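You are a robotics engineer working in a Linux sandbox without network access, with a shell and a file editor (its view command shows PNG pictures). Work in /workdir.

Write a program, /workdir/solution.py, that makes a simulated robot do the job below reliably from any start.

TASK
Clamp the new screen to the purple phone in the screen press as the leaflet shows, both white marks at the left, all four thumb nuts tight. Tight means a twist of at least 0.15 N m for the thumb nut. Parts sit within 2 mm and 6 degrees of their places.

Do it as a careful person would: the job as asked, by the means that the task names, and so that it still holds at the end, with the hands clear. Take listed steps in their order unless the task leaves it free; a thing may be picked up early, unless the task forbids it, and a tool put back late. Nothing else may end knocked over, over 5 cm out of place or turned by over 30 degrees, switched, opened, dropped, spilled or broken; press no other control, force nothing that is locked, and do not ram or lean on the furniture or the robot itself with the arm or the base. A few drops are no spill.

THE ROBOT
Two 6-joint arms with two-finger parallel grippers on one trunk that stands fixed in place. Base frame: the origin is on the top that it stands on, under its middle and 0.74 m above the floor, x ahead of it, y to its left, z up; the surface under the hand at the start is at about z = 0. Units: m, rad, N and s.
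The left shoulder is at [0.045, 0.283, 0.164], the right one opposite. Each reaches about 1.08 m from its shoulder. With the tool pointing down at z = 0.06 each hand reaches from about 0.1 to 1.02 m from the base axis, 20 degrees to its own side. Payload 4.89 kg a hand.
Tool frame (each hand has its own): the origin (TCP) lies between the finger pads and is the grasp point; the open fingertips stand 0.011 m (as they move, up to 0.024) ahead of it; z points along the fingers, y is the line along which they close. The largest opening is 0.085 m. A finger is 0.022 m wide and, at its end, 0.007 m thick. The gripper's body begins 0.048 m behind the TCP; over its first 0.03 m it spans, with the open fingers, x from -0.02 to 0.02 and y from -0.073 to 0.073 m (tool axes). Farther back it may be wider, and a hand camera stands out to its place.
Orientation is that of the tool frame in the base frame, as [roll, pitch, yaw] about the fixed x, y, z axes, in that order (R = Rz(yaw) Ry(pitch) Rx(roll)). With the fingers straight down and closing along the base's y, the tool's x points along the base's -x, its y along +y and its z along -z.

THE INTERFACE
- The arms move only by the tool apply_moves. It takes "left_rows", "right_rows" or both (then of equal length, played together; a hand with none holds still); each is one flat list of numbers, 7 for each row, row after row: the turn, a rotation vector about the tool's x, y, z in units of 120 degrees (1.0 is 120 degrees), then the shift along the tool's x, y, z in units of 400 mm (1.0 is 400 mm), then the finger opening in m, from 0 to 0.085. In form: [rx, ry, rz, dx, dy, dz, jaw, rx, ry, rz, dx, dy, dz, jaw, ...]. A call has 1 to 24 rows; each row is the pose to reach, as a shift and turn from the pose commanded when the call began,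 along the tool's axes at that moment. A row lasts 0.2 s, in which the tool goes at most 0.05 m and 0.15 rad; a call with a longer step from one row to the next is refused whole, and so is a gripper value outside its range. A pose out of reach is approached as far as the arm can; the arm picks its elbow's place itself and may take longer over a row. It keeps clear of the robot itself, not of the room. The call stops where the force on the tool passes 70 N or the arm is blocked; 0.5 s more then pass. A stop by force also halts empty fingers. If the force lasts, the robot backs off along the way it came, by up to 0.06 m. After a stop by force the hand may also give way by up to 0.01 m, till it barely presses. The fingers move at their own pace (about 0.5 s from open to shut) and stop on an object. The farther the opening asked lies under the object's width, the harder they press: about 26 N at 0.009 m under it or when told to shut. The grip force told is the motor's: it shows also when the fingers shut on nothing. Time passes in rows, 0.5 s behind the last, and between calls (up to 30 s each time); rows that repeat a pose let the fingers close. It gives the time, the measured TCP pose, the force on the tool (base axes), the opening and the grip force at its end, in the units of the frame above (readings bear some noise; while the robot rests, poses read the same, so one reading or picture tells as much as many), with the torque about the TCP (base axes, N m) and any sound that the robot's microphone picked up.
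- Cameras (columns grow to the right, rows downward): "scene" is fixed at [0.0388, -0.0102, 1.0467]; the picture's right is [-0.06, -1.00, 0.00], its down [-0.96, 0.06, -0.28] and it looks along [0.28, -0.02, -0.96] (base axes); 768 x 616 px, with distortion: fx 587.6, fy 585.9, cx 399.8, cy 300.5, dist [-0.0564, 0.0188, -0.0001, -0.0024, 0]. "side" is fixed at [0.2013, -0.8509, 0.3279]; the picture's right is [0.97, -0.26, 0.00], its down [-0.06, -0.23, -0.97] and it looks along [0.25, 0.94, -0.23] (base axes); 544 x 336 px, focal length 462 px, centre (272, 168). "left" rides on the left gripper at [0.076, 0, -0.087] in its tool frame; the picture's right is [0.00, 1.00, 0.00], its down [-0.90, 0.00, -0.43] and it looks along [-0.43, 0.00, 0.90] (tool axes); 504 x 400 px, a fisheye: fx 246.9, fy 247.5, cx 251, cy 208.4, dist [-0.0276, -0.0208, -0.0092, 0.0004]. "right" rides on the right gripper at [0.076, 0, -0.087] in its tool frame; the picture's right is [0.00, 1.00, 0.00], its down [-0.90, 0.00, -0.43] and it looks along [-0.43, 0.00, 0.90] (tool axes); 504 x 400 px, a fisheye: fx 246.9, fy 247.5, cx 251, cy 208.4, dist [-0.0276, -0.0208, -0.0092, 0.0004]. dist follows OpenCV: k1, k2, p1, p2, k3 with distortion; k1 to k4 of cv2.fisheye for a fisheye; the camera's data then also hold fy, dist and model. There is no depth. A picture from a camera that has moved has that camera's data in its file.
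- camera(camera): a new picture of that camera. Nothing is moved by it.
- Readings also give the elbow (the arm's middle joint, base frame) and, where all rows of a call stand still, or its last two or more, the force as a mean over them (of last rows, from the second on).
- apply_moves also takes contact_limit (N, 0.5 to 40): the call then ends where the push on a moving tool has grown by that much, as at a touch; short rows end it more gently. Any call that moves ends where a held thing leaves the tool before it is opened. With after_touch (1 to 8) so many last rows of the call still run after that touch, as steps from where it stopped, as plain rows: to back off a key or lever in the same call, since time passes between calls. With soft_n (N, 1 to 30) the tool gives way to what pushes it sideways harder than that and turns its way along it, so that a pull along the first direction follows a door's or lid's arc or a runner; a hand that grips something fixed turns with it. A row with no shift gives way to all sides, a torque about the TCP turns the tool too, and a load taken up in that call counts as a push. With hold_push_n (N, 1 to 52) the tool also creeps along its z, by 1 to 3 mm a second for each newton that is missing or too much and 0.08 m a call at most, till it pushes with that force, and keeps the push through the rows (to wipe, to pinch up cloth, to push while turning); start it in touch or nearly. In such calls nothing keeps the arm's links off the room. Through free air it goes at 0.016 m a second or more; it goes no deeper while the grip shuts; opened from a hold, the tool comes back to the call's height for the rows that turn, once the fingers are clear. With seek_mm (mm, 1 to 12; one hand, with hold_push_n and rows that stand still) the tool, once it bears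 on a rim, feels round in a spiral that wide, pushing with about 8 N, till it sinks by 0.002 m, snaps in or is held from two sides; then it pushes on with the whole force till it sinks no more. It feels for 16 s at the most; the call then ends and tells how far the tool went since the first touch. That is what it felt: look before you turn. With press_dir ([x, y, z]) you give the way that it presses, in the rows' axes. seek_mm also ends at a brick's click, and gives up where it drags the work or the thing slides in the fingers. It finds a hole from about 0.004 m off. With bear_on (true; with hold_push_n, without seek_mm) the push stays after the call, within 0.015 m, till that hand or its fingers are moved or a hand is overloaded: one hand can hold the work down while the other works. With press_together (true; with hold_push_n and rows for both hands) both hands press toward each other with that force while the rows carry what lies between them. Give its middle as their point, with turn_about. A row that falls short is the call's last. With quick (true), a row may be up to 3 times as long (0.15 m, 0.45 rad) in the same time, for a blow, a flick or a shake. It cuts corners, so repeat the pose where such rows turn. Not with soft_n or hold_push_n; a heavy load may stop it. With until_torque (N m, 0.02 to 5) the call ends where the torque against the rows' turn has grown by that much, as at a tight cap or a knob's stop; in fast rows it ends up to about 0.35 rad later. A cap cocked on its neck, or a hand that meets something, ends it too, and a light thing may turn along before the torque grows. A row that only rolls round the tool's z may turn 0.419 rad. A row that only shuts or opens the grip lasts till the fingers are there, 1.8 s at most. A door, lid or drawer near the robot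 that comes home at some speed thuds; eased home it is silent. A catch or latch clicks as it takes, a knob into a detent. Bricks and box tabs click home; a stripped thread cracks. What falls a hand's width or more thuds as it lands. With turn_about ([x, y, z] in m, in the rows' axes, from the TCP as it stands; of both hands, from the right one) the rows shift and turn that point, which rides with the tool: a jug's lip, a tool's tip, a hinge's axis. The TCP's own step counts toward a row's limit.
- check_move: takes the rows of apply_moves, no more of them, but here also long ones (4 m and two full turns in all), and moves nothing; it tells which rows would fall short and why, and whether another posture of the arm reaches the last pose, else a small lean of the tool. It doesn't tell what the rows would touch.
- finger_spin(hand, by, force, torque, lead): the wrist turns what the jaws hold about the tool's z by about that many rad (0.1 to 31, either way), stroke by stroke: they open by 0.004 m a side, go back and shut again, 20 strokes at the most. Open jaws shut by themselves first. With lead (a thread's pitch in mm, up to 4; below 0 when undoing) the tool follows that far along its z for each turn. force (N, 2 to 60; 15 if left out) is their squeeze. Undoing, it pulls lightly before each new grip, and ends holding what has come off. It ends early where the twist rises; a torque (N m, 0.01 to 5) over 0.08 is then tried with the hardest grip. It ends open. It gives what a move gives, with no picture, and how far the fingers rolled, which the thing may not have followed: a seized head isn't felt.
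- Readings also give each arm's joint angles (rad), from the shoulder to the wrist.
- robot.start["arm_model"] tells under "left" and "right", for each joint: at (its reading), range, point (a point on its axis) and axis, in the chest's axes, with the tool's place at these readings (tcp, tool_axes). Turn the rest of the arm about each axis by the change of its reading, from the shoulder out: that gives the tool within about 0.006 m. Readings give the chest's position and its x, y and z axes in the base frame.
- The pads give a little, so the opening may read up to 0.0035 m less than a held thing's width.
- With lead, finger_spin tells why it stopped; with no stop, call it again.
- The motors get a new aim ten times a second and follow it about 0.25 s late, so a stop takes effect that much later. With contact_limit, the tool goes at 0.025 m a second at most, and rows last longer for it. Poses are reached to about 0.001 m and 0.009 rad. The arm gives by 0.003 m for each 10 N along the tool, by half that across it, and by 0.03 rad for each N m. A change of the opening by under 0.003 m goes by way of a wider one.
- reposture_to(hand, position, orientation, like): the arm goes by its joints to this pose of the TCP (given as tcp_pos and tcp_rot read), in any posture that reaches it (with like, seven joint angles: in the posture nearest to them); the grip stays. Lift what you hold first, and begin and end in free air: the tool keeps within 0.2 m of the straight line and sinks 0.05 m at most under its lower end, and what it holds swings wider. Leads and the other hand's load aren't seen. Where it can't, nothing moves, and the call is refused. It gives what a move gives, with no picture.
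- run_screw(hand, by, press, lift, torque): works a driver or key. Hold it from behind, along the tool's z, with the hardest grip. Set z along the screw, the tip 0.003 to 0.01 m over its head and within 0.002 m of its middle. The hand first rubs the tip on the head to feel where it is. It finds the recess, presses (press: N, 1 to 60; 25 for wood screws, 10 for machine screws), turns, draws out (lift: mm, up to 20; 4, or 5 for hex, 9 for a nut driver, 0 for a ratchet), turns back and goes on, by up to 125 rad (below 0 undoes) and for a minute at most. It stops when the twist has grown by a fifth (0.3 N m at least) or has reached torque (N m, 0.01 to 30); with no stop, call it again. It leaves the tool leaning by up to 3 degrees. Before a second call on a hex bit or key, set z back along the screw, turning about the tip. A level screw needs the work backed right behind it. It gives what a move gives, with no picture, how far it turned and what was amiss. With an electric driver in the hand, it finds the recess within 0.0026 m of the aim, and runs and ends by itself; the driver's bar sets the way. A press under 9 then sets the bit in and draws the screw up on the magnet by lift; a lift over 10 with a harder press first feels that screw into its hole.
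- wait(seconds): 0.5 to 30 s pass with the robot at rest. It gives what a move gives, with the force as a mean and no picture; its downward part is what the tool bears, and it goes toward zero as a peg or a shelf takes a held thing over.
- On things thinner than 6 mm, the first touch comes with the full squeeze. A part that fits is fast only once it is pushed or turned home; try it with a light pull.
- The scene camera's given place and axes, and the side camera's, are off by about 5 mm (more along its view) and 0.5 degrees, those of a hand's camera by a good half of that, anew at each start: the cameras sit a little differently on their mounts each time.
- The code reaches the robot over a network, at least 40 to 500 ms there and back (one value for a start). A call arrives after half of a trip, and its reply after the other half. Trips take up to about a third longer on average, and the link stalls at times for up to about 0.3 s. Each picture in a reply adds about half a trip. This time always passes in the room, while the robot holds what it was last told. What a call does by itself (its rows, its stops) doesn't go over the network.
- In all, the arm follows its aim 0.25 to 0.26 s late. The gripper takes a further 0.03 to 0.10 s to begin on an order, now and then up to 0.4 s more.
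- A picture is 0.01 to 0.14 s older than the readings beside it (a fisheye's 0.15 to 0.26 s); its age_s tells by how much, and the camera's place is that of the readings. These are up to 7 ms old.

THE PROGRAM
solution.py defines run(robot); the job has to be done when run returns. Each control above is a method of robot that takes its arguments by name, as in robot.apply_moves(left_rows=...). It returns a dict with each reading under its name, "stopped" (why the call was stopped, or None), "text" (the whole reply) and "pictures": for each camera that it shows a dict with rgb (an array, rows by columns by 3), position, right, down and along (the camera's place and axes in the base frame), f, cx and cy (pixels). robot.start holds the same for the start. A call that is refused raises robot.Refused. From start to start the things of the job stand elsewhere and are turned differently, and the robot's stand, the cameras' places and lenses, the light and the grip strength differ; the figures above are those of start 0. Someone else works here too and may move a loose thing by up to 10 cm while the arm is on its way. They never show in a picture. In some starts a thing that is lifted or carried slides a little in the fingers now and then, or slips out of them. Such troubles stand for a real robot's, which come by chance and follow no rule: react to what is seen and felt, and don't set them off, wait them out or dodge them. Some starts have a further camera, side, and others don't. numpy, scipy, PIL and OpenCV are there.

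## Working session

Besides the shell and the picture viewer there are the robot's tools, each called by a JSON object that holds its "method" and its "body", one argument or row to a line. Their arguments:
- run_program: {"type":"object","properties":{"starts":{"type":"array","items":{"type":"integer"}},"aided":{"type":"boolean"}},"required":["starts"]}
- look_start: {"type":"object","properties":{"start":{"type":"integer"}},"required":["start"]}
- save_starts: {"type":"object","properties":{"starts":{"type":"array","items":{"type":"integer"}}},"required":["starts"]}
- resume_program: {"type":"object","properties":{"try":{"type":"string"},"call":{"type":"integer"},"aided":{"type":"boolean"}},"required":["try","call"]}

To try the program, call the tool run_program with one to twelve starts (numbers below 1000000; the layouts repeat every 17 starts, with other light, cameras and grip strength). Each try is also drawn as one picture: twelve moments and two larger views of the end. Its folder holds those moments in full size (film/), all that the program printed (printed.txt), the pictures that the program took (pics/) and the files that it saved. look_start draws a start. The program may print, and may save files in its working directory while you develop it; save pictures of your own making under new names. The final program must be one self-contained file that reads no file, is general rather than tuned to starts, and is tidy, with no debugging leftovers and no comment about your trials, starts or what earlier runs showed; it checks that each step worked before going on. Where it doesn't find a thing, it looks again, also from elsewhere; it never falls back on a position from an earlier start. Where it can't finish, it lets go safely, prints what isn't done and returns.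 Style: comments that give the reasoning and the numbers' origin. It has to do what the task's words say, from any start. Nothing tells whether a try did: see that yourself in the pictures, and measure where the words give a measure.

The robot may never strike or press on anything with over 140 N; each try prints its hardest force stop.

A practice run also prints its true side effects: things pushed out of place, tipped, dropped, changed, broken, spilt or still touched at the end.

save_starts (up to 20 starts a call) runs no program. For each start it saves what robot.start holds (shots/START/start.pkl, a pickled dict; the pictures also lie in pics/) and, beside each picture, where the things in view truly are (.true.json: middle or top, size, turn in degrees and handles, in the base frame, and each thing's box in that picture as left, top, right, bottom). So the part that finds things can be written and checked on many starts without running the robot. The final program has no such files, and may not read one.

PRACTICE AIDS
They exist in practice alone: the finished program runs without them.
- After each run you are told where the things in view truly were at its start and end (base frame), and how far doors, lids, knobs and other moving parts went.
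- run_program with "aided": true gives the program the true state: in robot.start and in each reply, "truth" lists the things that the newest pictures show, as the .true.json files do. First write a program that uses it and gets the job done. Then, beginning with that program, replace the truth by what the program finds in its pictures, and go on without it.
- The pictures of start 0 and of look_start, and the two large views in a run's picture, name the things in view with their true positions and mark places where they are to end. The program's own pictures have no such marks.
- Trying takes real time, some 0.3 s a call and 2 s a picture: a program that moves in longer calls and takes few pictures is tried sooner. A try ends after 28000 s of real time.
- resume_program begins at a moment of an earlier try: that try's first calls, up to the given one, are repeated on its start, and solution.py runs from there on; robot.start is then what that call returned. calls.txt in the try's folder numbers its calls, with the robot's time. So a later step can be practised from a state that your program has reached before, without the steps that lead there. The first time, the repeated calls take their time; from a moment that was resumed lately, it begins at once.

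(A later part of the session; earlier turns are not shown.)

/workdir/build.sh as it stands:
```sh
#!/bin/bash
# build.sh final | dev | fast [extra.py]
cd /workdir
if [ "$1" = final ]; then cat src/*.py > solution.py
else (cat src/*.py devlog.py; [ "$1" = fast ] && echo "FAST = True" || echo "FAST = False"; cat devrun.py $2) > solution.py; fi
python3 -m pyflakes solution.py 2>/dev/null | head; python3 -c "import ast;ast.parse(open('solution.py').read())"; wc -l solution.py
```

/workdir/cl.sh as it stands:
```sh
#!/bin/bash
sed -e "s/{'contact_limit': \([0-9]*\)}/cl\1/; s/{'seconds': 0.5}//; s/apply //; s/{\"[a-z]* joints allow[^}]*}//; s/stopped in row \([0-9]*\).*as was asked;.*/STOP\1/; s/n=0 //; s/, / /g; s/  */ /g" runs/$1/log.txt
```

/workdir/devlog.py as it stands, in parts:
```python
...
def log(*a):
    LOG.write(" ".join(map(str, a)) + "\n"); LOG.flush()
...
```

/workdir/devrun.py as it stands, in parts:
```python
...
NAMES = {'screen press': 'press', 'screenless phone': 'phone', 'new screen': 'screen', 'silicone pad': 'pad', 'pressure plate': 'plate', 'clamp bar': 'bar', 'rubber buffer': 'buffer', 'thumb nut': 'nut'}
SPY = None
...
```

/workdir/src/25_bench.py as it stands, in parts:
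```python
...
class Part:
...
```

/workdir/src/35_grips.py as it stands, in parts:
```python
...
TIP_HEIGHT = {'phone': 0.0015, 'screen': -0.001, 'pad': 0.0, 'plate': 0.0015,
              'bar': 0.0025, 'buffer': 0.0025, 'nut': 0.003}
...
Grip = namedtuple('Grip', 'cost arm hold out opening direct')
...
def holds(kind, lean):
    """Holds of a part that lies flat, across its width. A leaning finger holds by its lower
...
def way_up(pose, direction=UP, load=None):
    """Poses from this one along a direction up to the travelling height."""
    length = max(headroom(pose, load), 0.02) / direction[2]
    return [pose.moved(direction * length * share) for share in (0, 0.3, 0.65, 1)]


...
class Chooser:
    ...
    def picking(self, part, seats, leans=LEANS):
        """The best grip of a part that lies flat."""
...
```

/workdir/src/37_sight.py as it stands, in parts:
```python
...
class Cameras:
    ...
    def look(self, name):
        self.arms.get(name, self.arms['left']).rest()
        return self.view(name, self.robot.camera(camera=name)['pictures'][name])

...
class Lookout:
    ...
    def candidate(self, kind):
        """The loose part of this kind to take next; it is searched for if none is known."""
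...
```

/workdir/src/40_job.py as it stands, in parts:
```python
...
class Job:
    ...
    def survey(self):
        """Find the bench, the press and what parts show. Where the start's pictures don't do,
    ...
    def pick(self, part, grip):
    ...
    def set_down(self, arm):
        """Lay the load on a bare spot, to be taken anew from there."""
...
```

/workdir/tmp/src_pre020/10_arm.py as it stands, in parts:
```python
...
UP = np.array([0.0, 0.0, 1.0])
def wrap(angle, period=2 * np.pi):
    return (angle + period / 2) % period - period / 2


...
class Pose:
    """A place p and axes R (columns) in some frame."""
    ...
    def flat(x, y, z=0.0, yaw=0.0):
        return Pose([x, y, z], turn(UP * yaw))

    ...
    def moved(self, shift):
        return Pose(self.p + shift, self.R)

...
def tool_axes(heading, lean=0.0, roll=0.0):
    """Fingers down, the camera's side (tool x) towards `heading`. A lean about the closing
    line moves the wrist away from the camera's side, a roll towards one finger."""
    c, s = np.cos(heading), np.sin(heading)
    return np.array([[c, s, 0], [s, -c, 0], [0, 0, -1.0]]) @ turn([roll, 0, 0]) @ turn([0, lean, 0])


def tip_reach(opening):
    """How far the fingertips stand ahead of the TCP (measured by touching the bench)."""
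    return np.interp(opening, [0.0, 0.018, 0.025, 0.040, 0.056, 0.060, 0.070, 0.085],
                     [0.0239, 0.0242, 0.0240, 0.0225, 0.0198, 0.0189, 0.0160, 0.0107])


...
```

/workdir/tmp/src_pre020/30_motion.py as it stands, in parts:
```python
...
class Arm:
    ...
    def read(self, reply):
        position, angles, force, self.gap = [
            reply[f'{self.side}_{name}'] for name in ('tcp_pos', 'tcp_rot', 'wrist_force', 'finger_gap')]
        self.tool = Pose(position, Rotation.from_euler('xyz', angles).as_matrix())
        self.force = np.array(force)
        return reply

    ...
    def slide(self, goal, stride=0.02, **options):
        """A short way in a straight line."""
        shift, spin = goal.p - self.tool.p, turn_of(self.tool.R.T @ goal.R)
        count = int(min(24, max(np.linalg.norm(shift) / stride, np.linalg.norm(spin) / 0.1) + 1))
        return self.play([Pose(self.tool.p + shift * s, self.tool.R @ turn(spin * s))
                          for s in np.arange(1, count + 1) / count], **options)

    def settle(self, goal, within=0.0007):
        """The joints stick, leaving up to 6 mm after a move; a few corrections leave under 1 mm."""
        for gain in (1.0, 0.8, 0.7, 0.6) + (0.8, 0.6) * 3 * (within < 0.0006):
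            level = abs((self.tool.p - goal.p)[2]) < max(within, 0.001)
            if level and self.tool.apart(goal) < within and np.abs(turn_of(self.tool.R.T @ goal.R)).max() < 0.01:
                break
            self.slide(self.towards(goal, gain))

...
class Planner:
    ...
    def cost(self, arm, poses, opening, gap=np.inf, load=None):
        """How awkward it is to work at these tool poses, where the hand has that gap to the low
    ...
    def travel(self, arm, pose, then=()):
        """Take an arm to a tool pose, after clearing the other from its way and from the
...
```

```bash
cd /workdir && ./cl.sh 022_start11 | sed -n '/INJECT/,$p' | grep -v "^#[0-9]* t=.*wait\|camera" | cut -c1-230 | head -70; ls runs/022_start11
```

```text
INJECT screen 0.035
#74 t=181.8 r n=3 p=[359.5 -49.1 115.9] r=[3.14 0.0 1.574] F=[0.3 0.2 1.1] T=[0.02 0.04 0.03] gap=0.0 19.3 
== recover 
#75 t=183.3 r n=1 p=[359.7 -49.2 119.2] r=[3.138 0.0 1.567] F=[-1.0 -0.9 -0.1] T=[0.0 -0.01 0.01] gap=0.0851 0.0 
#78 t=188.9 r n=13 p=[359.3 -49.9 119.4] r=[-3.14 0.0 3.141] F=[-1.0 -0.2 -0.4] T=[-0.03 -0.01 0.0] gap=0.0851 0.0 
#81 t=194.3 r n=13 p=[358.9 -49.9 120.1] r=[3.14 0.007 -1.562] F=[0.2 0.5 1.3] T=[0.0 -0.01 -0.03] gap=0.0851 0.1 
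 measure filled press 0.0015 d=[0.0 0.2 -0.0] [0.0 0.0 0.0] share 0.62 at [360.1 -49.8 -0.0] -90.1 tilt 0.0 | true [-0.1 -0.2 0.0] yaw -90.0 tilt 0
 measure filled press 0.0015 d=[-0.3 -0.1 -0.0] [-0.0 0.0 -2.0] share 0.74 at [360.0 -49.5 -0.0] -90.2 tilt 0.0 | true [-0.0 -0.5 0.0] yaw -90.0 tilt 0
 measure filled press 0.0015 d=[0.4 -0.2 -0.0] [0.0 0.0 1.0] share 0.73 at [359.9 -49.9 -0.0] -90.1 tilt 0.0 | true [0.1 -0.1 0.0] yaw -90.0 tilt 0
 measure screen mark 0.002 d=[-1.4 -0.7 0.0] [0.0 0.0 0.0] share 0.09 at [358.9 -48.7 21.0] -90.1 tilt 0.0 | true [18.1 48.7 10.0] yaw -110.0 tilt 9
 seated (0.0s) screen [-1.4 -0.7 0.0] share 0.00 multi
 search screen [360. -49.] [378 -1 31]0.61 [359 -54 23]0.37 [397 53 14]0.36 [509 -92 16]0.36 [517 -60 7]0.35 [509 -150 26]0.35
 pin screen g=0.022 [377.9 -0.3 31.1] 69.7 tilt 8.7 share 0.86 steady False | true [-0.8 0.5 -0.1] yaw -110.0 tilt 9
 examine (4.8s) screen [377.9 -0.3 31.1] 69.7 tilt 8.7 askew True | true [-0.8 0.5 -0.1] yaw -110.0 tilt 9
 dragging (0.9s) right at [378. -0. 57.] lean 0.00 by [-30. 0. 0.]
#84 t=202.7 r n=3 p=[378.7 0.2 115.0] r=[3.138 -0.011 -1.925] F=[0.3 -0.1 0.4] T=[0.03 -0.01 0.02] gap=0.0001 17.3 
#85 t=205.9 r n=11 cl3 p=[376.9 0.2 63.0] r=[3.14 0.004 -1.924] F=[-0.2 -0.5 0.8] T=[0.03 -0.01 0.01] gap=0.0001 17.3 
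#86 t=208.6 r n=18 cl3 p=[378.4 -0.4 58.3] r=[3.14 0.004 -1.924] F=[0.4 -0.1 1.1] T=[-0.02 -0.01 0.01] gap=0.0001 14.2 STOP9
#87 t=212.5 r n=15 {'hold_push_n': 4 'press_dir': [0.003999989333341867 -0.0015926401752804841 0.9999907317483524]} p=[347.9 -0.5 55.6] r=[3.142 0.005 -1.924] F=[1.1 0.4 1.2] T=[0.05 0.11 0.01] gap=0.0001 16.8 
#88 t=213.9 r n=3 p=[346.9 -0.9 66.1] r=[3.14 0.004 -1.924] F=[-0.2 0.2 -0.4] T=[-0.02 0.0 0.02] gap=0.0001 17.4 
#89 t=215.4 r n=3 p=[347.8 -0.9 115.1] r=[3.142 0.005 -1.924] F=[0.4 -0.1 -0.7] T=[0.0 0.0 0.0] gap=0.0001 17.1 
#90 t=217.3 r n=3 p=[348.6 0.2 119.9] r=[-3.14 -0.002 -1.567] F=[-0.4 0.3 0.4] T=[-0.03 -0.02 -0.01] gap=0.0853 0.0 
#93 t=222.8 r n=13 p=[347.8 -0.3 119.9] r=[3.138 -0.002 3.14] F=[-0.1 0.3 0.5] T=[0.03 0.0 0.0] gap=0.0853 0.0 
#96 t=230.1 r n=22 p=[348.0 0.5 120.1] r=[3.141 -0.002 -0.377] F=[-0.5 -0.6 -0.3] T=[-0.01 -0.01 0.02] gap=0.0853 0.1 
#97 t=231.5 r n=3 p=[348.3 -0.6 120.0] r=[3.141 -0.002 -0.002] F=[1.0 -0.7 0.7] T=[0.02 0.0 -0.04] gap=0.0853 0.1 
 measure filled press 0.0015 d=[-0.1 -0.2 -0.0] [-0.0 0.0 -0.0] share 0.77 at [359.7 -49.8 -0.0] -90.1 tilt 0.0 | true [0.3 -0.2 0.0] yaw -90.0 tilt 0
 measure filled press 0.0015 d=[-0.2 -0.1 -0.0] [-0.0 -0.0 -0.0] share 0.73 at [359.5 -49.6 -0.0] -90.1 tilt 0.0 | true [0.5 -0.4 0.0] yaw -90.0 tilt 0
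 measure filled press 0.0015 d=[1.1 0.2 -0.0] [0.0 -0.0 0.0] share 0.79 at [359.7 -50.8 -0.0] -90.1 tilt 0.0 | true [0.3 0.8 0.0] yaw -90.0 tilt 0
 measure screen mark 0.002 d=[3.6 0.9 -0.1] [-0.0 -0.0 -0.0] share 0.15 at [360.3 -54.5 20.9] -90.1 tilt 0.0 | true [-3.3 52.5 9.1] yaw -95.0 tilt 7
 seated (0.0s) screen [3.6 0.9 -0.1] share 0.00 multi
 search screen [348. -0.] [357 -2 31]0.67 [356 -56 25]0.35 [492 -3 12]0.33 [515 -93 13]0.31 [493 -51 13]0.30 [512 59 14]0.28
 pin screen g=0.022 [356.9 -1.9 29.5] -95.0 tilt 6.8 share 0.84 steady False | true [0.1 0.0 0.5] yaw -95.0 tilt 7
 examine (5.1s) screen [356.9 -1.9 29.5] -95.0 tilt 6.8 askew True | true [0.1 0.0 0.5] yaw -95.0 tilt 7
 dragging (0.8s) right at [357. -2. 55.] lean 0.00 by [ 42. -42. 0.]
#100 t=240.2 r n=1 p=[356.8 -2.6 115.8] r=[-3.141 -0.002 -0.086] F=[0.3 -0.5 0.3] T=[0.01 0.0 0.02] gap=0.0 19.3 
#101 t=243.3 r n=11 cl3 p=[355.6 -1.0 62.2] r=[-3.141 -0.002 -0.086] F=[-0.4 0.3 -0.1] T=[-0.02 0.01 -0.02] gap=0.0 20.1 
#102 t=246.1 r n=19 cl3 p=[357.4 -1.3 56.0] r=[-3.141 -0.002 -0.086] F=[0.5 -0.3 2.9] T=[0.04 0.02 -0.02] gap=0.0 19.1 STOP10
#103 t=249.9 r n=15 {'hold_push_n': 4 'press_dir': [-0.0019999986666669333 0.0005926523697927387 0.9999978243818842]} p=[377.2 -22.6 53.6] r=[-3.14 0.002 -0.093] F=[-1.2 1.0 1.7] T=[0.06 0.03 -0.01] gap=0.0 19.1 
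#104 t=253.8 r n=15 {'hold_push_n': 4 'press_dir': [0.001999998666666933 0.0015926497311820568 0.9999967317307425]} p=[399.0 -43.8 51.1] r=[-3.14 0.002 -0.093] F=[-0.9 0.6 1.9] T=[0.02 0.05 -0.02] gap=0.0 19.5 
#105 t=255.5 r n=4 p=[399.1 -43.9 63.5] r=[-3.14 0.0 -0.093] F=[-0.2 -0.4 -0.4] T=[-0.01 0.0 -0.02] gap=0.0 20.3 
#106 t=257.0 r n=3 p=[398.8 -42.5 115.1] r=[-3.14 0.0 -0.093] F=[0.5 0.8 0.0] T=[-0.02 0.0 -0.01] gap=0.0 19.0 
#107 t=258.9 r n=1 p=[399.5 -44.0 119.8] r=[-3.141 0.007 -0.002] F=[0.2 0.2 0.2] T=[0.03 0.0 -0.02] gap=0.085 0.0 
#110 t=264.4 r n=13 p=[399.7 -45.4 118.9] r=[3.142 -0.001 -1.569] F=[0.6 -0.2 0.9] T=[0.01 0.01 0.02] gap=0.085 0.1 
#113 t=270.0 r n=13 p=[398.9 -44.5 119.8] r=[-3.138 -0.002 -3.141] F=[0.5 -0.5 0.0] T=[-0.01 -0.01 0.01] gap=0.085 0.0 
 measure filled press 0.0015 d=[-1.2 0.1 -0.0] [0.0 0.0 -2.0] share 0.70 at [359.8 -49.6 -0.0] -90.2 tilt 0.0 | true [0.2 -0.4 0.0] yaw -90.0 tilt 0
 measure filled press 0.0015 d=[0.1 -0.0 -0.0] [0.0 0.0 3.0] share 0.77 at [359.7 -49.7 -0.0] -90.1 tilt 0.0 | true [0.3 -0.3 0.0] yaw -90.0 tilt 0
 measure filled press 0.0015 d=[-0.3 0.3 -0.0] [-0.0 0.0 -0.0] share 0.79 at [360.1 -49.3 -0.0] -90.1 tilt 0.0 | true [-0.1 -0.7 0.0] yaw -90.0 tilt 0
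 measure screen mark 0.002 d=[0.0 0.0 0.0] [0.0 0.0 0.0] share 0.00 at [359.8 -49.5 21.0] -90.1 tilt 0.0 | true [3.2 33.5 7.0] yaw -92.0 tilt 7
 seated (0.0s) screen [0.0 0.0 0.0] share 0.00 multi
 search screen [399. -44.] [362 -16 29]0.74 [328 -44 8]0.34 [336 30 7]0.32 [514 -66 26]0.30 [539 -120 13]0.30 [541 -83 17]0.30
 pin screen g=0.022 [362.6 -15.9 28.3] 87.5 tilt 5.9 share 0.88 steady False | true [0.4 0.0 -0.2] yaw -92.0 tilt 7
 examine (5.0s) screen [362.6 -15.9 28.3] 87.5 tilt 5.9 askew True | true [0.4 0.0 -0.2] yaw -92.0 tilt 7
 dragging (0.9s) right at [363. -16. 54.] lean 0.00 by [-28. -11. 0.]
#116 t=278.8 r n=2 p=[362.9 -17.0 115.0] r=[3.136 0.004 3.093] F=[-0.8 -0.5 0.8] T=[0.05 0.0 0.03] gap=0.0 19.3 
#117 t=281.9 r n=11 cl3 p=[362.2 -14.8 61.1] r=[-3.135 -0.003 3.103] F=[0.0 0.8 -0.2] T=[-0.01 -0.02 0.02] gap=0.0 20.5 
#118 t=284.5 r n=19 cl3 p=[362.8 -15.5 54.5] r=[-3.135 -0.003 3.103] F=[-0.8 0.9 0.6] T=[-0.01 0.01 0.02] gap=0.0 18.9 STOP9
#119 t=286.8 r n=15 {'hold_push_n': 4 'press_dir': [-0.0029999955000020247 0.006592576167020012 0.999973768639199]} p=[352.4 -19.7 54.2] r=[-3.138 -0.004 3.102] F=[0.4 0.4 0.8] T=[-0.02 0.04 -0.01] gap=0.0 0.1 stopped in row 8 (ri
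#120 t=288.2 r n=3 p=[353.3 -19.3 65.7] r=[-3.136 -0.004 3.102] F=[-0.2 -0.1 -0.1] T=[0.03 0.02 0.04] gap=0.0 0.1 
#121 t=289.7 r n=3 p=[351.6 -18.9 115.8] r=[-3.138 -0.002 3.102] F=[-0.7 -0.7 -0.3] T=[-0.01 0.01 -0.01] gap=0.0 0.0 
#122 t=291.6 r n=1 p=[335.4 -28.3 119.3] r=[3.138 0.002 3.138] F=[1.0 -0.5 -0.6] T=[0.02 0.01 0.01] gap=0.0853 0.1 
#125 t=297.5 r n=13 p=[334.9 -27.4 120.3] r=[3.14 0.002 1.574] F=[-0.1 -0.8 -0.4] T=[0.01 -0.03 0.0] gap=0.0853 0.2 
#128 t=304.7 r n=22 p=[334.7 -26.2 119.0] r=[-3.14 -0.004 -1.946] F=[0.5 -0.2 -0.1] T=[0.02 -0.02 0.01] gap=0.0853 0.1 
#129 t=306.3 r n=3 p=[335.9 -28.9 120.7] r=[3.14 0.003 -1.574] F=[0.1 0.4 -0.9] T=[-0.03 -0.02 0.02] gap=0.0853 0.0 
 measure filled press 0.0015 d=[0.1 -0.1 -0.0] [-0.0 -0.0 -3.0] share 0.68 at [360.0 -49.5 -0.0] -90.2 tilt 0.0 | true [0.0 -0.5 0.0] yaw -90.0 tilt 0
 measure filled press 0.0015 d=[0.1 0.3 -0.0] [-0.0 0.0 1.0] share 0.76 at [360.3 -49.6 -0.0] -90.1 tilt 0.0 | true [-0.3 -0.4 0.0] yaw -90.0 tilt 0
 measure filled press 0.0015 d=[0.1 -0.2 -0.0] [-0.0 0.0 1.0] share 0.82 at [360.0 -49.7 -0.0] -90.1 tilt 0.0 | true [-0.0 -0.3 0.0] yaw -90.0 tilt 0
 measure screen mark 0.002 d=[-1.3 2.6 0.0] [0.0 0.0 -1.0] share 0.00 at [362.4 -48.6 21.0] -90.1 tilt 0.0 | true [-4.4 27.6 7.0] yaw -89.0 tilt 6
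 seated (0.0s) screen [-1.3 2.6 0.0] share 0.00 multi
 search screen [335. -27.] [359 -21 27]0.59 [368 20 22]0.37 [488 -86 44]0.33 [359 -73 24]0.32 [479 -20 52]0.31 [469 -110 45]0.30
 pin screen g=0.022 [357.8 -21.2 22.1] -88.8 tilt 0.0 share 0.42 steady False | true [0.2 0.2 5.9] yaw -89.0 tilt 6
calls.txt
film
film.png
log.txt
mounts.pkl
pics
pics.pkl
printed.txt
recs.pkl
solution.py
```

```bash
cd /workdir
cat > e7.py <<'E'
# how the screen can be gripped: on its riser (depth scan), then on the bare bench
def true_screen(job, arm):
    job.cameras.look(arm.side); t = [t for t in SPY.truth if NAMES.get(t['name']) == 'screen'][0]
    return Pose.flat(*t['centre'][:2], round(t['centre'][2] - 0.001, 3), np.radians(t['yaw'])), t
def jaw_rows(arm, openings, **o):
    rows = [v for x in openings for v in (0, 0, 0, 0, 0, 0, x)]; arm.opening = openings[-1]
    return arm.read(arm.robot.apply_moves(**{arm.side + '_rows': [float(v) for v in rows]}, **o))
def corner(lean, gap=0.056): return np.array([-0.011 * np.sign(lean), 0, tip_reach(gap)])
def state(arm, lean, ground):
    r = arm.robot.last; T = arm.tool.R.T @ r[arm.side + '_wrist_torque']
    return f"tip {(arm.tool.out(corner(lean))[2] - ground) * 1000:.1f} roll {arm.tool.R[2, 1] * 28:.2f} Fz {arm.force[2]} Tx {T[0]:.2f} gap {arm.gap * 1000:.1f} {r[arm.side + '_finger_force']}"
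def goal_for(arm, pose, lean, tip, heading):
    axes = tool_axes(heading, lean); return pose @ Pose([0, 0, tip] - axes @ corner(lean), axes)
def lift_and_back(arm, lean, ground, height=0.008):
    low = arm.tool; arm.slide(low.moved(height * UP), 0.002); ok = arm.gap > 0.0545 and arm.robot.last[arm.side + '_finger_force'] > 3
    out = f' | up gap {arm.gap * 1000:.1f} {arm.robot.last[arm.side + "_finger_force"]}'
    if ok:
        jaw_rows(arm, [0.049, 0.049, 0.045, 0.045]); firm = arm.gap > 0.0545; out += f' | firm {arm.gap * 1000:.1f}'
        if firm: arm.slide(low.moved(0.0015 * UP), 0.002)
        out += ' OK' if firm else ' WEAK'
    else: out += ' FAIL'
    jaw_rows(arm, [0.066] * 2); arm.slide(arm.tool.moved(0.012 * UP)); return out
def _run(robot):
    seed = int(abs(robot.start['left_tcp_pos'][0]) * 1e4 + abs(robot.start['right_tcp_pos'][1]) * 1e4); rng = np.random.default_rng(seed)
    job = Job(robot); job.survey()
    part = job.lookout.candidate('screen'); grip = job.chooser.picking(part, [job.bench.press]); arm = grip.arm
    arm.opening = 0.07; job.planner.travel(arm, way_up(part.pose @ grip.hold)[-1])
    def heading(pose): return min((0, np.pi), key=lambda h: abs(wrap(pose.yaw + h - arm.tool.yaw)))
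    def feasible(pose, lean): return np.isfinite(job.planner.cost(arm, [goal_for(arm, pose, lean, 0, heading(pose))], 0.07))
    pose, t = true_screen(job, arm); big = 0.7 if feasible(pose, 0.7) else -0.7 if feasible(pose, -0.7) else None
    for lean in (0.0, big):
        if lean is None: continue
        for tip in (-0.001, 0.0, 0.0004, 0.0008, 0.0012):
            pose, t = true_screen(job, arm)
            if t['tilt'] > 1 or pose.p[2] < 0.011: break
            goal = goal_for(arm, pose, lean, tip, heading(pose)); arm.opening = 0.066
            arm.slide(goal.moved(0.015 * UP)); arm.slide(goal, 0.003); arm.settle(goal, 0.0005)
            jaw_rows(arm, [0.060] * 2); jaw_rows(arm, [0.052] * 2)
            log(f'RISER lean {lean}', state(arm, lean, 0.012) + lift_and_back(arm, lean, 0.012, 0.005))
    arm.slide(goal_for(arm, pose, 0.0, 0.03, heading(pose)))
    pose, t = true_screen(job, arm); part = Part('screen', pose); job.bench.loose = [p for p in job.bench.loose if p.kind != 'screen']
    TIP_HEIGHT['screen'] = -0.002
    hold = [h for h in holds('screen', 0.0) if abs(wrap((pose @ h).yaw - arm.tool.yaw)) < 1][0]
    job.pick(part, Grip(0, arm, hold, UP, 0.07, False)); job.bench.risers = []
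    job.set_down(arm); n = 0
    pose, t = true_screen(job, arm); leans = [l for l in (0.0, 0.0, 0.4, -0.4, 0.7, -0.7, 0.9) if feasible(pose, l)]; log('LEANS', leans)
    while robot.last['t'] < 1000:
        for lean in leans:
            for mode in rng.permutation(['hover', 'touch', 'push1', 'push3', 'push10'])[:3]:
                pose, t = true_screen(job, arm)
                if t['tilt'] > 1: log('NOT FLAT'); return
                goal = goal_for(arm, pose, lean, 0.0, heading(pose)); arm.opening = 0.062; down = dict(press_dir=(-arm.tool.R[2]).tolist())
                arm.slide(goal.moved(0.006 * UP), 0.01); arm.settle(goal.moved(0.004 * UP), 0.0007); down = dict(press_dir=(-arm.tool.R[2]).tolist())
                arm.slide(goal.moved(-0.004 * UP), 0.0006, contact_limit=2)
                out = f'TRIAL {mode} lean {lean} touch ' + state(arm, lean, 0)
                if mode == 'hover': arm.slide(arm.tool.moved(0.0012 * np.cos(lean) * UP))
                if mode.startswith('push'): jaw_rows(arm, [0.062] * 3 + [0.0585] * 4 + [0.052] * 5, hold_push_n=int(mode[4:]), **down)
                else: jaw_rows(arm, [0.0585] * 3 + [0.052] * 2)
                log(out + ' | shut ' + state(arm, lean, 0) + lift_and_back(arm, lean, 0))
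            if robot.last['t'] > 1000: break
E
./build.sh fast e7.py
```

```text
2477 solution.py
```

{"method": "run_program", "body": {
  "starts": [2,11,12,15,0,3],
  "aided": true
}}

```text
start 2: the program crashed; ended at 236 s after 145 calls; force stops 0; side effects: pr screen is still touched; picture: runs/023_start2/film.png
truly, at the start (base frame, m): screen press middle [0.366, -0.036, 0.032], turned -70.0 degrees; screenless phone middle [0.288, 0.185, 0.016], turned -90.0 degrees; new screen middle [0.382, 0.185, 0.013], turned -90.0 degrees; silicone pad middle [0.286, -0.283, 0.014], turned -90.0 degrees; pressure plate middle [0.379, -0.278, 0.016], turned -88.0 degrees; clamp bar middle [0.159, 0.016, 0.005], turned -84.0 degrees; clamp bar middle [0.06, -0.159, 0.005], turned -135.0 degrees; rubber buffer middle [0.217, 0.179, 0.005], turned -109.0 degrees; rubber buffer middle [0.516, 0.099, 0.005], turned -170.0 degrees; rubber buffer middle [0.494, 0.303, 0.005], turned -129.0 degrees; rubber buffer middle [0.496, -0.156, 0.005], turned 54.0 degrees; thumb nut middle [0.492, -0.084, 0.007], turned 54.0 degrees; thumb nut middle [0.505, -0.202, 0.007], turned -122.0 degrees; thumb nut middle [0.511, -0.265, 0.007], turned 16.0 degrees; thumb nut middle [0.529, -0.383, 0.007], turned 8.0 degrees; lid middle [0.671, -0.42, 0.116], turned -94.0 degrees
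truly, at the end (base frame, m): screen press middle [0.366, -0.036, 0.032], turned -70.0 degrees; screenless phone middle [0.288, 0.185, 0.016], turned -90.0 degrees; new screen middle [0.378, 0.185, 0.1], turned -89.0 degrees; silicone pad middle [0.286, -0.283, 0.014], turned -90.0 degrees; pressure plate middle [0.379, -0.278, 0.016], turned -88.0 degrees; clamp bar middle [0.159, 0.016, 0.005], turned -84.0 degrees; clamp bar middle [0.06, -0.159, 0.005], turned -135.0 degrees; rubber buffer middle [0.217, 0.179, 0.005], turned -109.0 degrees; rubber buffer middle [0.516, 0.099, 0.005], turned -170.0 degrees; rubber buffer middle [0.494, 0.303, 0.005], turned -129.0 degrees; rubber buffer middle [0.496, -0.156, 0.005], turned 54.0 degrees; thumb nut middle [0.492, -0.084, 0.007], turned 54.0 degrees; thumb nut middle [0.505, -0.202, 0.007], turned -122.0 degrees; thumb nut middle [0.511, -0.265, 0.007], turned 16.0 degrees; thumb nut middle [0.529, -0.383, 0.007], turned 8.0 degrees; lid middle [0.671, -0.42, 0.116], turned -94.0 degrees
Traceback (most recent call last):
  File "solution.py", line 2408, in run
    _run(SPY)
    ~~~~^^^^^
  File "solution.py", line 2462, in _run
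    job.set_down(arm); n = 0
    ~~~~~~~~~~~~^^^^^
  File "solution.py", line 2366, in g
    t = time.process_time(); r = f(*a, **k) if static else f(s, *a, **k)
                                                           ~^^^^^^^^^^^^
  File "solution.py", line 2128, in set_down
    release, rest = self.chooser.resting_place(arm, self.seats(kind))
                                                    ~~~~~~~~~~^^^^^^
  File "solution.py", line 2097, in seats
    return [self.bench.press @ seat for seat in self.bench.seats(kind)]
                                                ~~~~~~~~~~~~~~~~^^^^^^
  File "solution.py", line 913, in seats
    spots = [self.fitted[0].pose.p[:2]]
             ~~~~~~~~~~~^^^
IndexError: list index out of range

start 11: the program crashed; ended at 220 s after 141 calls; force stops 0; side effects: pr screen is still touched; picture: runs/023_start11/film.png
truly, at the start (base frame, m): screen press middle [0.36, -0.05, 0.032], turned -90.0 degrees; screenless phone middle [0.288, 0.185, 0.016], turned -90.0 degrees; new screen middle [0.382, 0.185, 0.013], turned -90.0 degrees; silicone pad middle [0.284, -0.28, 0.014], turned -93.0 degrees; pressure plate middle [0.382, -0.285, 0.016], turned -90.0 degrees; clamp bar middle [0.137, 0.148, 0.005], turned -19.0 degrees; clamp bar middle [0.357, -0.177, 0.005], turned 88.0 degrees; rubber buffer middle [0.519, 0.315, 0.005], turned -80.0 degrees; rubber buffer middle [0.464, 0.139, 0.005], turned 161.0 degrees; rubber buffer middle [0.239, 0.302, 0.005], turned 20.0 degrees; rubber buffer middle [0.233, 0.041, 0.005], turned 176.0 degrees; thumb nut middle [0.469, -0.051, 0.007], turned 75.0 degrees; thumb nut middle [0.481, -0.104, 0.007], turned -76.0 degrees; thumb nut middle [0.458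, -0.231, 0.007], turned -52.0 degrees; thumb nut middle [0.465, -0.309, 0.007], turned 57.0 degrees; lid middle [0.672, -0.42, 0.116], turned -94.0 degrees
truly, at the end (base frame, m): screen press middle [0.36, -0.05, 0.032], turned -90.0 degrees; screenless phone middle [0.288, 0.185, 0.016], turned -90.0 degrees; new screen middle [0.386, 0.184, 0.099], turned -90.0 degrees; silicone pad middle [0.284, -0.28, 0.014], turned -93.0 degrees; pressure plate middle [0.382, -0.285, 0.016], turned -90.0 degrees; clamp bar middle [0.137, 0.148, 0.005], turned -19.0 degrees; clamp bar middle [0.357, -0.177, 0.005], turned 88.0 degrees; rubber buffer middle [0.519, 0.315, 0.005], turned -80.0 degrees; rubber buffer middle [0.464, 0.139, 0.005], turned 161.0 degrees; rubber buffer middle [0.239, 0.302, 0.005], turned 20.0 degrees; rubber buffer middle [0.233, 0.041, 0.005], turned 176.0 degrees; thumb nut middle [0.469, -0.051, 0.007], turned 75.0 degrees; thumb nut middle [0.481, -0.104, 0.007], turned -76.0 degrees; thumb nut middle [0.458, -0.231, 0.007], turned -52.0 degrees; thumb nut middle [0.465, -0.309, 0.007], turned 57.0 degrees; lid middle [0.672, -0.42, 0.116], turned -94.0 degrees
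Traceback (most recent call last):
  File "solution.py", line 2408, in run
    _run(SPY)
    ~~~~^^^^^
  File "solution.py", line 2462, in _run
    job.set_down(arm); n = 0
    ~~~~~~~~~~~~^^^^^
  File "solution.py", line 2366, in g
    t = time.process_time(); r = f(*a, **k) if static else f(s, *a, **k)
                                                           ~^^^^^^^^^^^^
  File "solution.py", line 2128, in set_down
    release, rest = self.chooser.resting_place(arm, self.seats(kind))
                                                    ~~~~~~~~~~^^^^^^
  File "solution.py", line 2097, in seats
    return [self.bench.press @ seat for seat in self.bench.seats(kind)]
                                                ~~~~~~~~~~~~~~~~^^^^^^
  File "solution.py", line 913, in seats
    spots = [self.fitted[0].pose.p[:2]]
             ~~~~~~~~~~~^^^
IndexError: list index out of range

start 12: the program crashed; ended at 238 s after 148 calls; force stops 0; side effects: pr screen is still touched; picture: runs/023_start12/film.png
truly, at the start (base frame, m): screen press middle [0.286, 0.135, 0.032], turned -92.0 degrees; screenless phone middle [0.236, 0.332, 0.016], turned -91.0 degrees; new screen middle [0.332, 0.335, 0.013], turned -90.0 degrees; silicone pad middle [0.238, -0.135, 0.014], turned -90.0 degrees; pressure plate middle [0.332, -0.135, 0.016], turned -90.0 degrees; clamp bar middle [0.26, 0.463, 0.005], turned -43.0 degrees; clamp bar middle [0.124, 0.171, 0.005], turned 60.0 degrees; rubber buffer middle [0.406, 0.232, 0.005], turned 170.0 degrees; rubber buffer middle [0.39, 0.033, 0.005], turned -93.0 degrees; rubber buffer middle [0.464, 0.1, 0.005], turned -154.0 degrees; rubber buffer middle [0.393, 0.298, 0.005], turned 119.0 degrees;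 thumb nut middle [0.451, 0.139, 0.007], turned 89.0 degrees; thumb nut middle [0.445, 0.049, 0.007], turned -8.0 degrees; thumb nut middle [0.434, -0.053, 0.007], turned -75.0 degrees; thumb nut middle [0.419, -0.215, 0.007], turned 123.0 degrees; leaflet middle [0.591, 0.1, 0.133], turned -90.0 degrees
truly, at the end (base frame, m): screen press middle [0.286, 0.135, 0.032], turned -92.0 degrees; screenless phone middle [0.236, 0.332, 0.016], turned -91.0 degrees; new screen middle [0.321, 0.338, 0.097], turned -91.0 degrees; silicone pad middle [0.238, -0.135, 0.014], turned -90.0 degrees; pressure plate middle [0.332, -0.135, 0.016], turned -90.0 degrees; clamp bar middle [0.26, 0.463, 0.005], turned -43.0 degrees; clamp bar middle [0.124, 0.171, 0.005], turned 60.0 degrees; rubber buffer middle [0.406, 0.232, 0.005], turned 170.0 degrees; rubber buffer middle [0.39, 0.033, 0.005], turned -93.0 degrees; rubber buffer middle [0.464, 0.1, 0.005], turned -154.0 degrees; rubber buffer middle [0.393, 0.298, 0.005], turned 119.0 degrees; thumb nut middle [0.451, 0.139, 0.007], turned 89.0 degrees; thumb nut middle [0.445, 0.049, 0.007], turned -8.0 degrees; thumb nut middle [0.434, -0.053, 0.007], turned -75.0 degrees; thumb nut middle [0.419, -0.215, 0.007], turned 123.0 degrees; leaflet middle [0.591, 0.1, 0.133], turned -90.0 degrees
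Traceback (most recent call last):
  File "solution.py", line 2408, in run
    _run(SPY)
    ~~~~^^^^^
  File "solution.py", line 2462, in _run
    job.set_down(arm); n = 0
    ~~~~~~~~~~~~^^^^^
  File "solution.py", line 2366, in g
    t = time.process_time(); r = f(*a, **k) if static else f(s, *a, **k)
                                                           ~^^^^^^^^^^^^
  File "solution.py", line 2128, in set_down
    release, rest = self.chooser.resting_place(arm, self.seats(kind))
                                                    ~~~~~~~~~~^^^^^^
  File "solution.py", line 2097, in seats
    return [self.bench.press @ seat for seat in self.bench.seats(kind)]
                                                ~~~~~~~~~~~~~~~~^^^^^^
  File "solution.py", line 913, in seats
    spots = [self.fitted[0].pose.p[:2]]
             ~~~~~~~~~~~^^^
IndexError: list index out of range

start 15: the program crashed; ended at 191 s after 122 calls; force stops 0; side effects: pr screen is still touched; picture: runs/023_start15/film.png
truly, at the start (base frame, m): screen press middle [0.367, 0.033, 0.032], turned -92.0 degrees; screenless phone middle [0.289, 0.283, 0.016], turned -85.0 degrees; new screen middle [0.382, 0.285, 0.013], turned -90.0 degrees; silicone pad middle [0.288, -0.178, 0.014], turned -83.0 degrees; pressure plate middle [0.382, -0.192, 0.016], turned -93.0 degrees; clamp bar middle [0.187, -0.01, 0.005], turned -144.0 degrees; clamp bar middle [0.12, 0.172, 0.005], turned -33.0 degrees; rubber buffer middle [0.261, 0.166, 0.005], turned 20.0 degrees; rubber buffer middle [0.462, 0.091, 0.005], turned -97.0 degrees; rubber buffer middle [0.505, 0.089, 0.005], turned 166.0 degrees; rubber buffer middle [0.323, 0.408, 0.005], turned -140.0 degrees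; thumb nut middle [0.505, -0.06, 0.007], turned 94.0 degrees; thumb nut middle [0.467, -0.136, 0.007], turned 136.0 degrees; thumb nut middle [0.517, -0.227, 0.007], turned -170.0 degrees; thumb nut middle [0.471, -0.196, 0.007], turned 6.0 degrees; lid middle [0.671, -0.32, 0.116], turned -94.0 degrees
truly, at the end (base frame, m): screen press middle [0.367, 0.033, 0.032], turned -92.0 degrees; screenless phone middle [0.289, 0.283, 0.016], turned -85.0 degrees; new screen middle [0.387, 0.287, 0.098], turned -90.0 degrees; silicone pad middle [0.288, -0.178, 0.014], turned -83.0 degrees; pressure plate middle [0.382, -0.192, 0.016], turned -93.0 degrees; clamp bar middle [0.187, -0.01, 0.005], turned -144.0 degrees; clamp bar middle [0.12, 0.172, 0.005], turned -33.0 degrees; rubber buffer middle [0.261, 0.166, 0.005], turned 20.0 degrees; rubber buffer middle [0.462, 0.091, 0.005], turned -97.0 degrees; rubber buffer middle [0.505, 0.089, 0.005], turned 166.0 degrees; rubber buffer middle [0.323, 0.408, 0.005], turned -140.0 degrees; thumb nut middle [0.505, -0.06, 0.007], turned 94.0 degrees; thumb nut middle [0.467, -0.136, 0.007], turned 136.0 degrees; thumb nut middle [0.517, -0.227, 0.007], turned -170.0 degrees; thumb nut middle [0.471, -0.196, 0.007], turned 6.0 degrees; lid middle [0.671, -0.32, 0.116], turned -94.0 degrees
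Traceback (most recent call last):
  File "solution.py", line 2408, in run
    _run(SPY)
    ~~~~^^^^^
  File "solution.py", line 2462, in _run
    job.set_down(arm); n = 0
    ~~~~~~~~~~~~^^^^^
  File "solution.py", line 2366, in g
    t = time.process_time(); r = f(*a, **k) if static else f(s, *a, **k)
                                                           ~^^^^^^^^^^^^
  File "solution.py", line 2128, in set_down
    release, rest = self.chooser.resting_place(arm, self.seats(kind))
                                                    ~~~~~~~~~~^^^^^^
  File "solution.py", line 2097, in seats
    return [self.bench.press @ seat for seat in self.bench.seats(kind)]
                                                ~~~~~~~~~~~~~~~~^^^^^^
  File "solution.py", line 913, in seats
    spots = [self.fitted[0].pose.p[:2]]
             ~~~~~~~~~~~^^^
IndexError: list index out of range

start 0: the program crashed; ended at 188 s after 163 calls; force stops 0; side effects: pr screen is still touched; picture: runs/023_start0/film.png
truly, at the start (base frame, m): screen press middle [0.357, 0.058, 0.032], turned -98.0 degrees; screenless phone middle [0.288, 0.285, 0.016], turned -90.0 degrees; new screen middle [0.382, 0.285, 0.013], turned -90.0 degrees; silicone pad middle [0.288, -0.181, 0.014], turned -93.0 degrees; pressure plate middle [0.377, -0.175, 0.016], turned -92.0 degrees; clamp bar middle [0.166, 0.083, 0.005], turned 18.0 degrees; clamp bar middle [0.212, -0.143, 0.005], turned -1.0 degrees; rubber buffer middle [0.147, 0.26, 0.005], turned -9.0 degrees; rubber buffer middle [0.496, 0.398, 0.005], turned -124.0 degrees; rubber buffer middle [0.547, 0.281, 0.005], turned 107.0 degrees; rubber buffer middle [0.675, 0.285, 0.005], turned 6.0 degrees; thumb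 nut middle [0.473, -0.056, 0.007], turned -49.0 degrees; thumb nut middle [0.425, -0.07, 0.007], turned 1.0 degrees; thumb nut middle [0.485, -0.182, 0.007], turned 83.0 degrees; thumb nut middle [0.437, -0.314, 0.007], turned 161.0 degrees; lid middle [0.672, -0.32, 0.116], turned -94.0 degrees
truly, at the end (base frame, m): screen press middle [0.357, 0.058, 0.032], turned -98.0 degrees; screenless phone middle [0.288, 0.285, 0.016], turned -90.0 degrees; new screen middle [0.396, 0.285, 0.097], turned -93.0 degrees; silicone pad middle [0.288, -0.181, 0.014], turned -93.0 degrees; pressure plate middle [0.377, -0.175, 0.016], turned -92.0 degrees; clamp bar middle [0.166, 0.083, 0.005], turned 18.0 degrees; clamp bar middle [0.212, -0.143, 0.005], turned -1.0 degrees; rubber buffer middle [0.147, 0.26, 0.005], turned -9.0 degrees; rubber buffer middle [0.496, 0.398, 0.005], turned -124.0 degrees; rubber buffer middle [0.547, 0.281, 0.005], turned 107.0 degrees; rubber buffer middle [0.675, 0.285, 0.005], turned 6.0 degrees; thumb nut middle [0.473, -0.056, 0.007], turned -49.0 degrees; thumb nut middle [0.425, -0.07, 0.007], turned 1.0 degrees; thumb nut middle [0.485, -0.182, 0.007], turned 83.0 degrees; thumb nut middle [0.437, -0.314, 0.007], turned 161.0 degrees; lid middle [0.672, -0.32, 0.116], turned -94.0 degrees
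Traceback (most recent call last):
  File "solution.py", line 2408, in run
    _run(SPY)
    ~~~~^^^^^
  File "solution.py", line 2462, in _run
    job.set_down(arm); n = 0
    ~~~~~~~~~~~~^^^^^
  File "solution.py", line 2366, in g
    t = time.process_time(); r = f(*a, **k) if static else f(s, *a, **k)
                                                           ~^^^^^^^^^^^^
  File "solution.py", line 2128, in set_down
    release, rest = self.chooser.resting_place(arm, self.seats(kind))
                                                    ~~~~~~~~~~^^^^^^
  File "solution.py", line 2097, in seats
    return [self.bench.press @ seat for seat in self.bench.seats(kind)]
                                                ~~~~~~~~~~~~~~~~^^^^^^
  File "solution.py", line 913, in seats
    spots = [self.fitted[0].pose.p[:2]]
             ~~~~~~~~~~~^^^
IndexError: list index out of range

start 3: the program crashed; ended at 183 s after 147 calls; force stops 0; side effects: pr screen is still touched; picture: runs/023_start3/film.png
truly, at the start (base frame, m): screen press middle [0.365, 0.082, 0.032], turned -90.0 degrees; screenless phone middle [0.288, 0.285, 0.016], turned -90.0 degrees; new screen middle [0.382, 0.285, 0.013], turned -90.0 degrees; silicone pad middle [0.288, -0.185, 0.014], turned -90.0 degrees; pressure plate middle [0.382, -0.185, 0.016], turned -90.0 degrees; clamp bar middle [0.272, 0.412, 0.005], turned -78.0 degrees; clamp bar middle [0.136, 0.194, 0.005], turned -3.0 degrees; rubber buffer middle [0.509, 0.147, 0.005], turned -42.0 degrees; rubber buffer middle [0.488, 0.315, 0.005], turned 56.0 degrees; rubber buffer middle [0.232, 0.141, 0.005], turned 16.0 degrees; rubber buffer middle [0.467, 0.178, 0.005], turned -151.0 degrees;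 thumb nut middle [0.346, -0.052, 0.007], turned 71.0 degrees; thumb nut middle [0.44, -0.054, 0.007], turned -111.0 degrees; thumb nut middle [0.543, -0.233, 0.007], turned -127.0 degrees; thumb nut middle [0.494, -0.131, 0.007], turned 102.0 degrees; wash bottle middle [0.65, 0.549, 0.105], turned -120.0 degrees
truly, at the end (base frame, m): screen press middle [0.365, 0.082, 0.032], turned -90.0 degrees; screenless phone middle [0.288, 0.285, 0.016], turned -90.0 degrees; new screen middle [0.389, 0.287, 0.098], turned -90.0 degrees; silicone pad middle [0.288, -0.185, 0.014], turned -90.0 degrees; pressure plate middle [0.382, -0.185, 0.016], turned -90.0 degrees; clamp bar middle [0.272, 0.412, 0.005], turned -78.0 degrees; clamp bar middle [0.136, 0.194, 0.005], turned -3.0 degrees; rubber buffer middle [0.509, 0.147, 0.005], turned -42.0 degrees; rubber buffer middle [0.488, 0.315, 0.005], turned 56.0 degrees; rubber buffer middle [0.232, 0.141, 0.005], turned 16.0 degrees; rubber buffer middle [0.467, 0.178, 0.005], turned -151.0 degrees; thumb nut middle [0.346, -0.052, 0.007], turned 71.0 degrees; thumb nut middle [0.44, -0.054, 0.007], turned -111.0 degrees; thumb nut middle [0.543, -0.233, 0.007], turned -127.0 degrees; thumb nut middle [0.494, -0.131, 0.007], turned 102.0 degrees; leaflet middle [0.641, 0.05, 0.133], turned -90.0 degrees
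Traceback (most recent call last):
  File "solution.py", line 2408, in run
    _run(SPY)
    ~~~~^^^^^
  File "solution.py", line 2462, in _run
    job.set_down(arm); n = 0
    ~~~~~~~~~~~~^^^^^
  File "solution.py", line 2366, in g
    t = time.process_time(); r = f(*a, **k) if static else f(s, *a, **k)
                                                           ~^^^^^^^^^^^^
  File "solution.py", line 2128, in set_down
    release, rest = self.chooser.resting_place(arm, self.seats(kind))
                                                    ~~~~~~~~~~^^^^^^
  File "solution.py", line 2097, in seats
    return [self.bench.press @ seat for seat in self.bench.seats(kind)]
                                                ~~~~~~~~~~~~~~~~^^^^^^
  File "solution.py", line 913, in seats
    spots = [self.fitted[0].pose.p[:2]]
             ~~~~~~~~~~~^^^
IndexError: list index out of range
```

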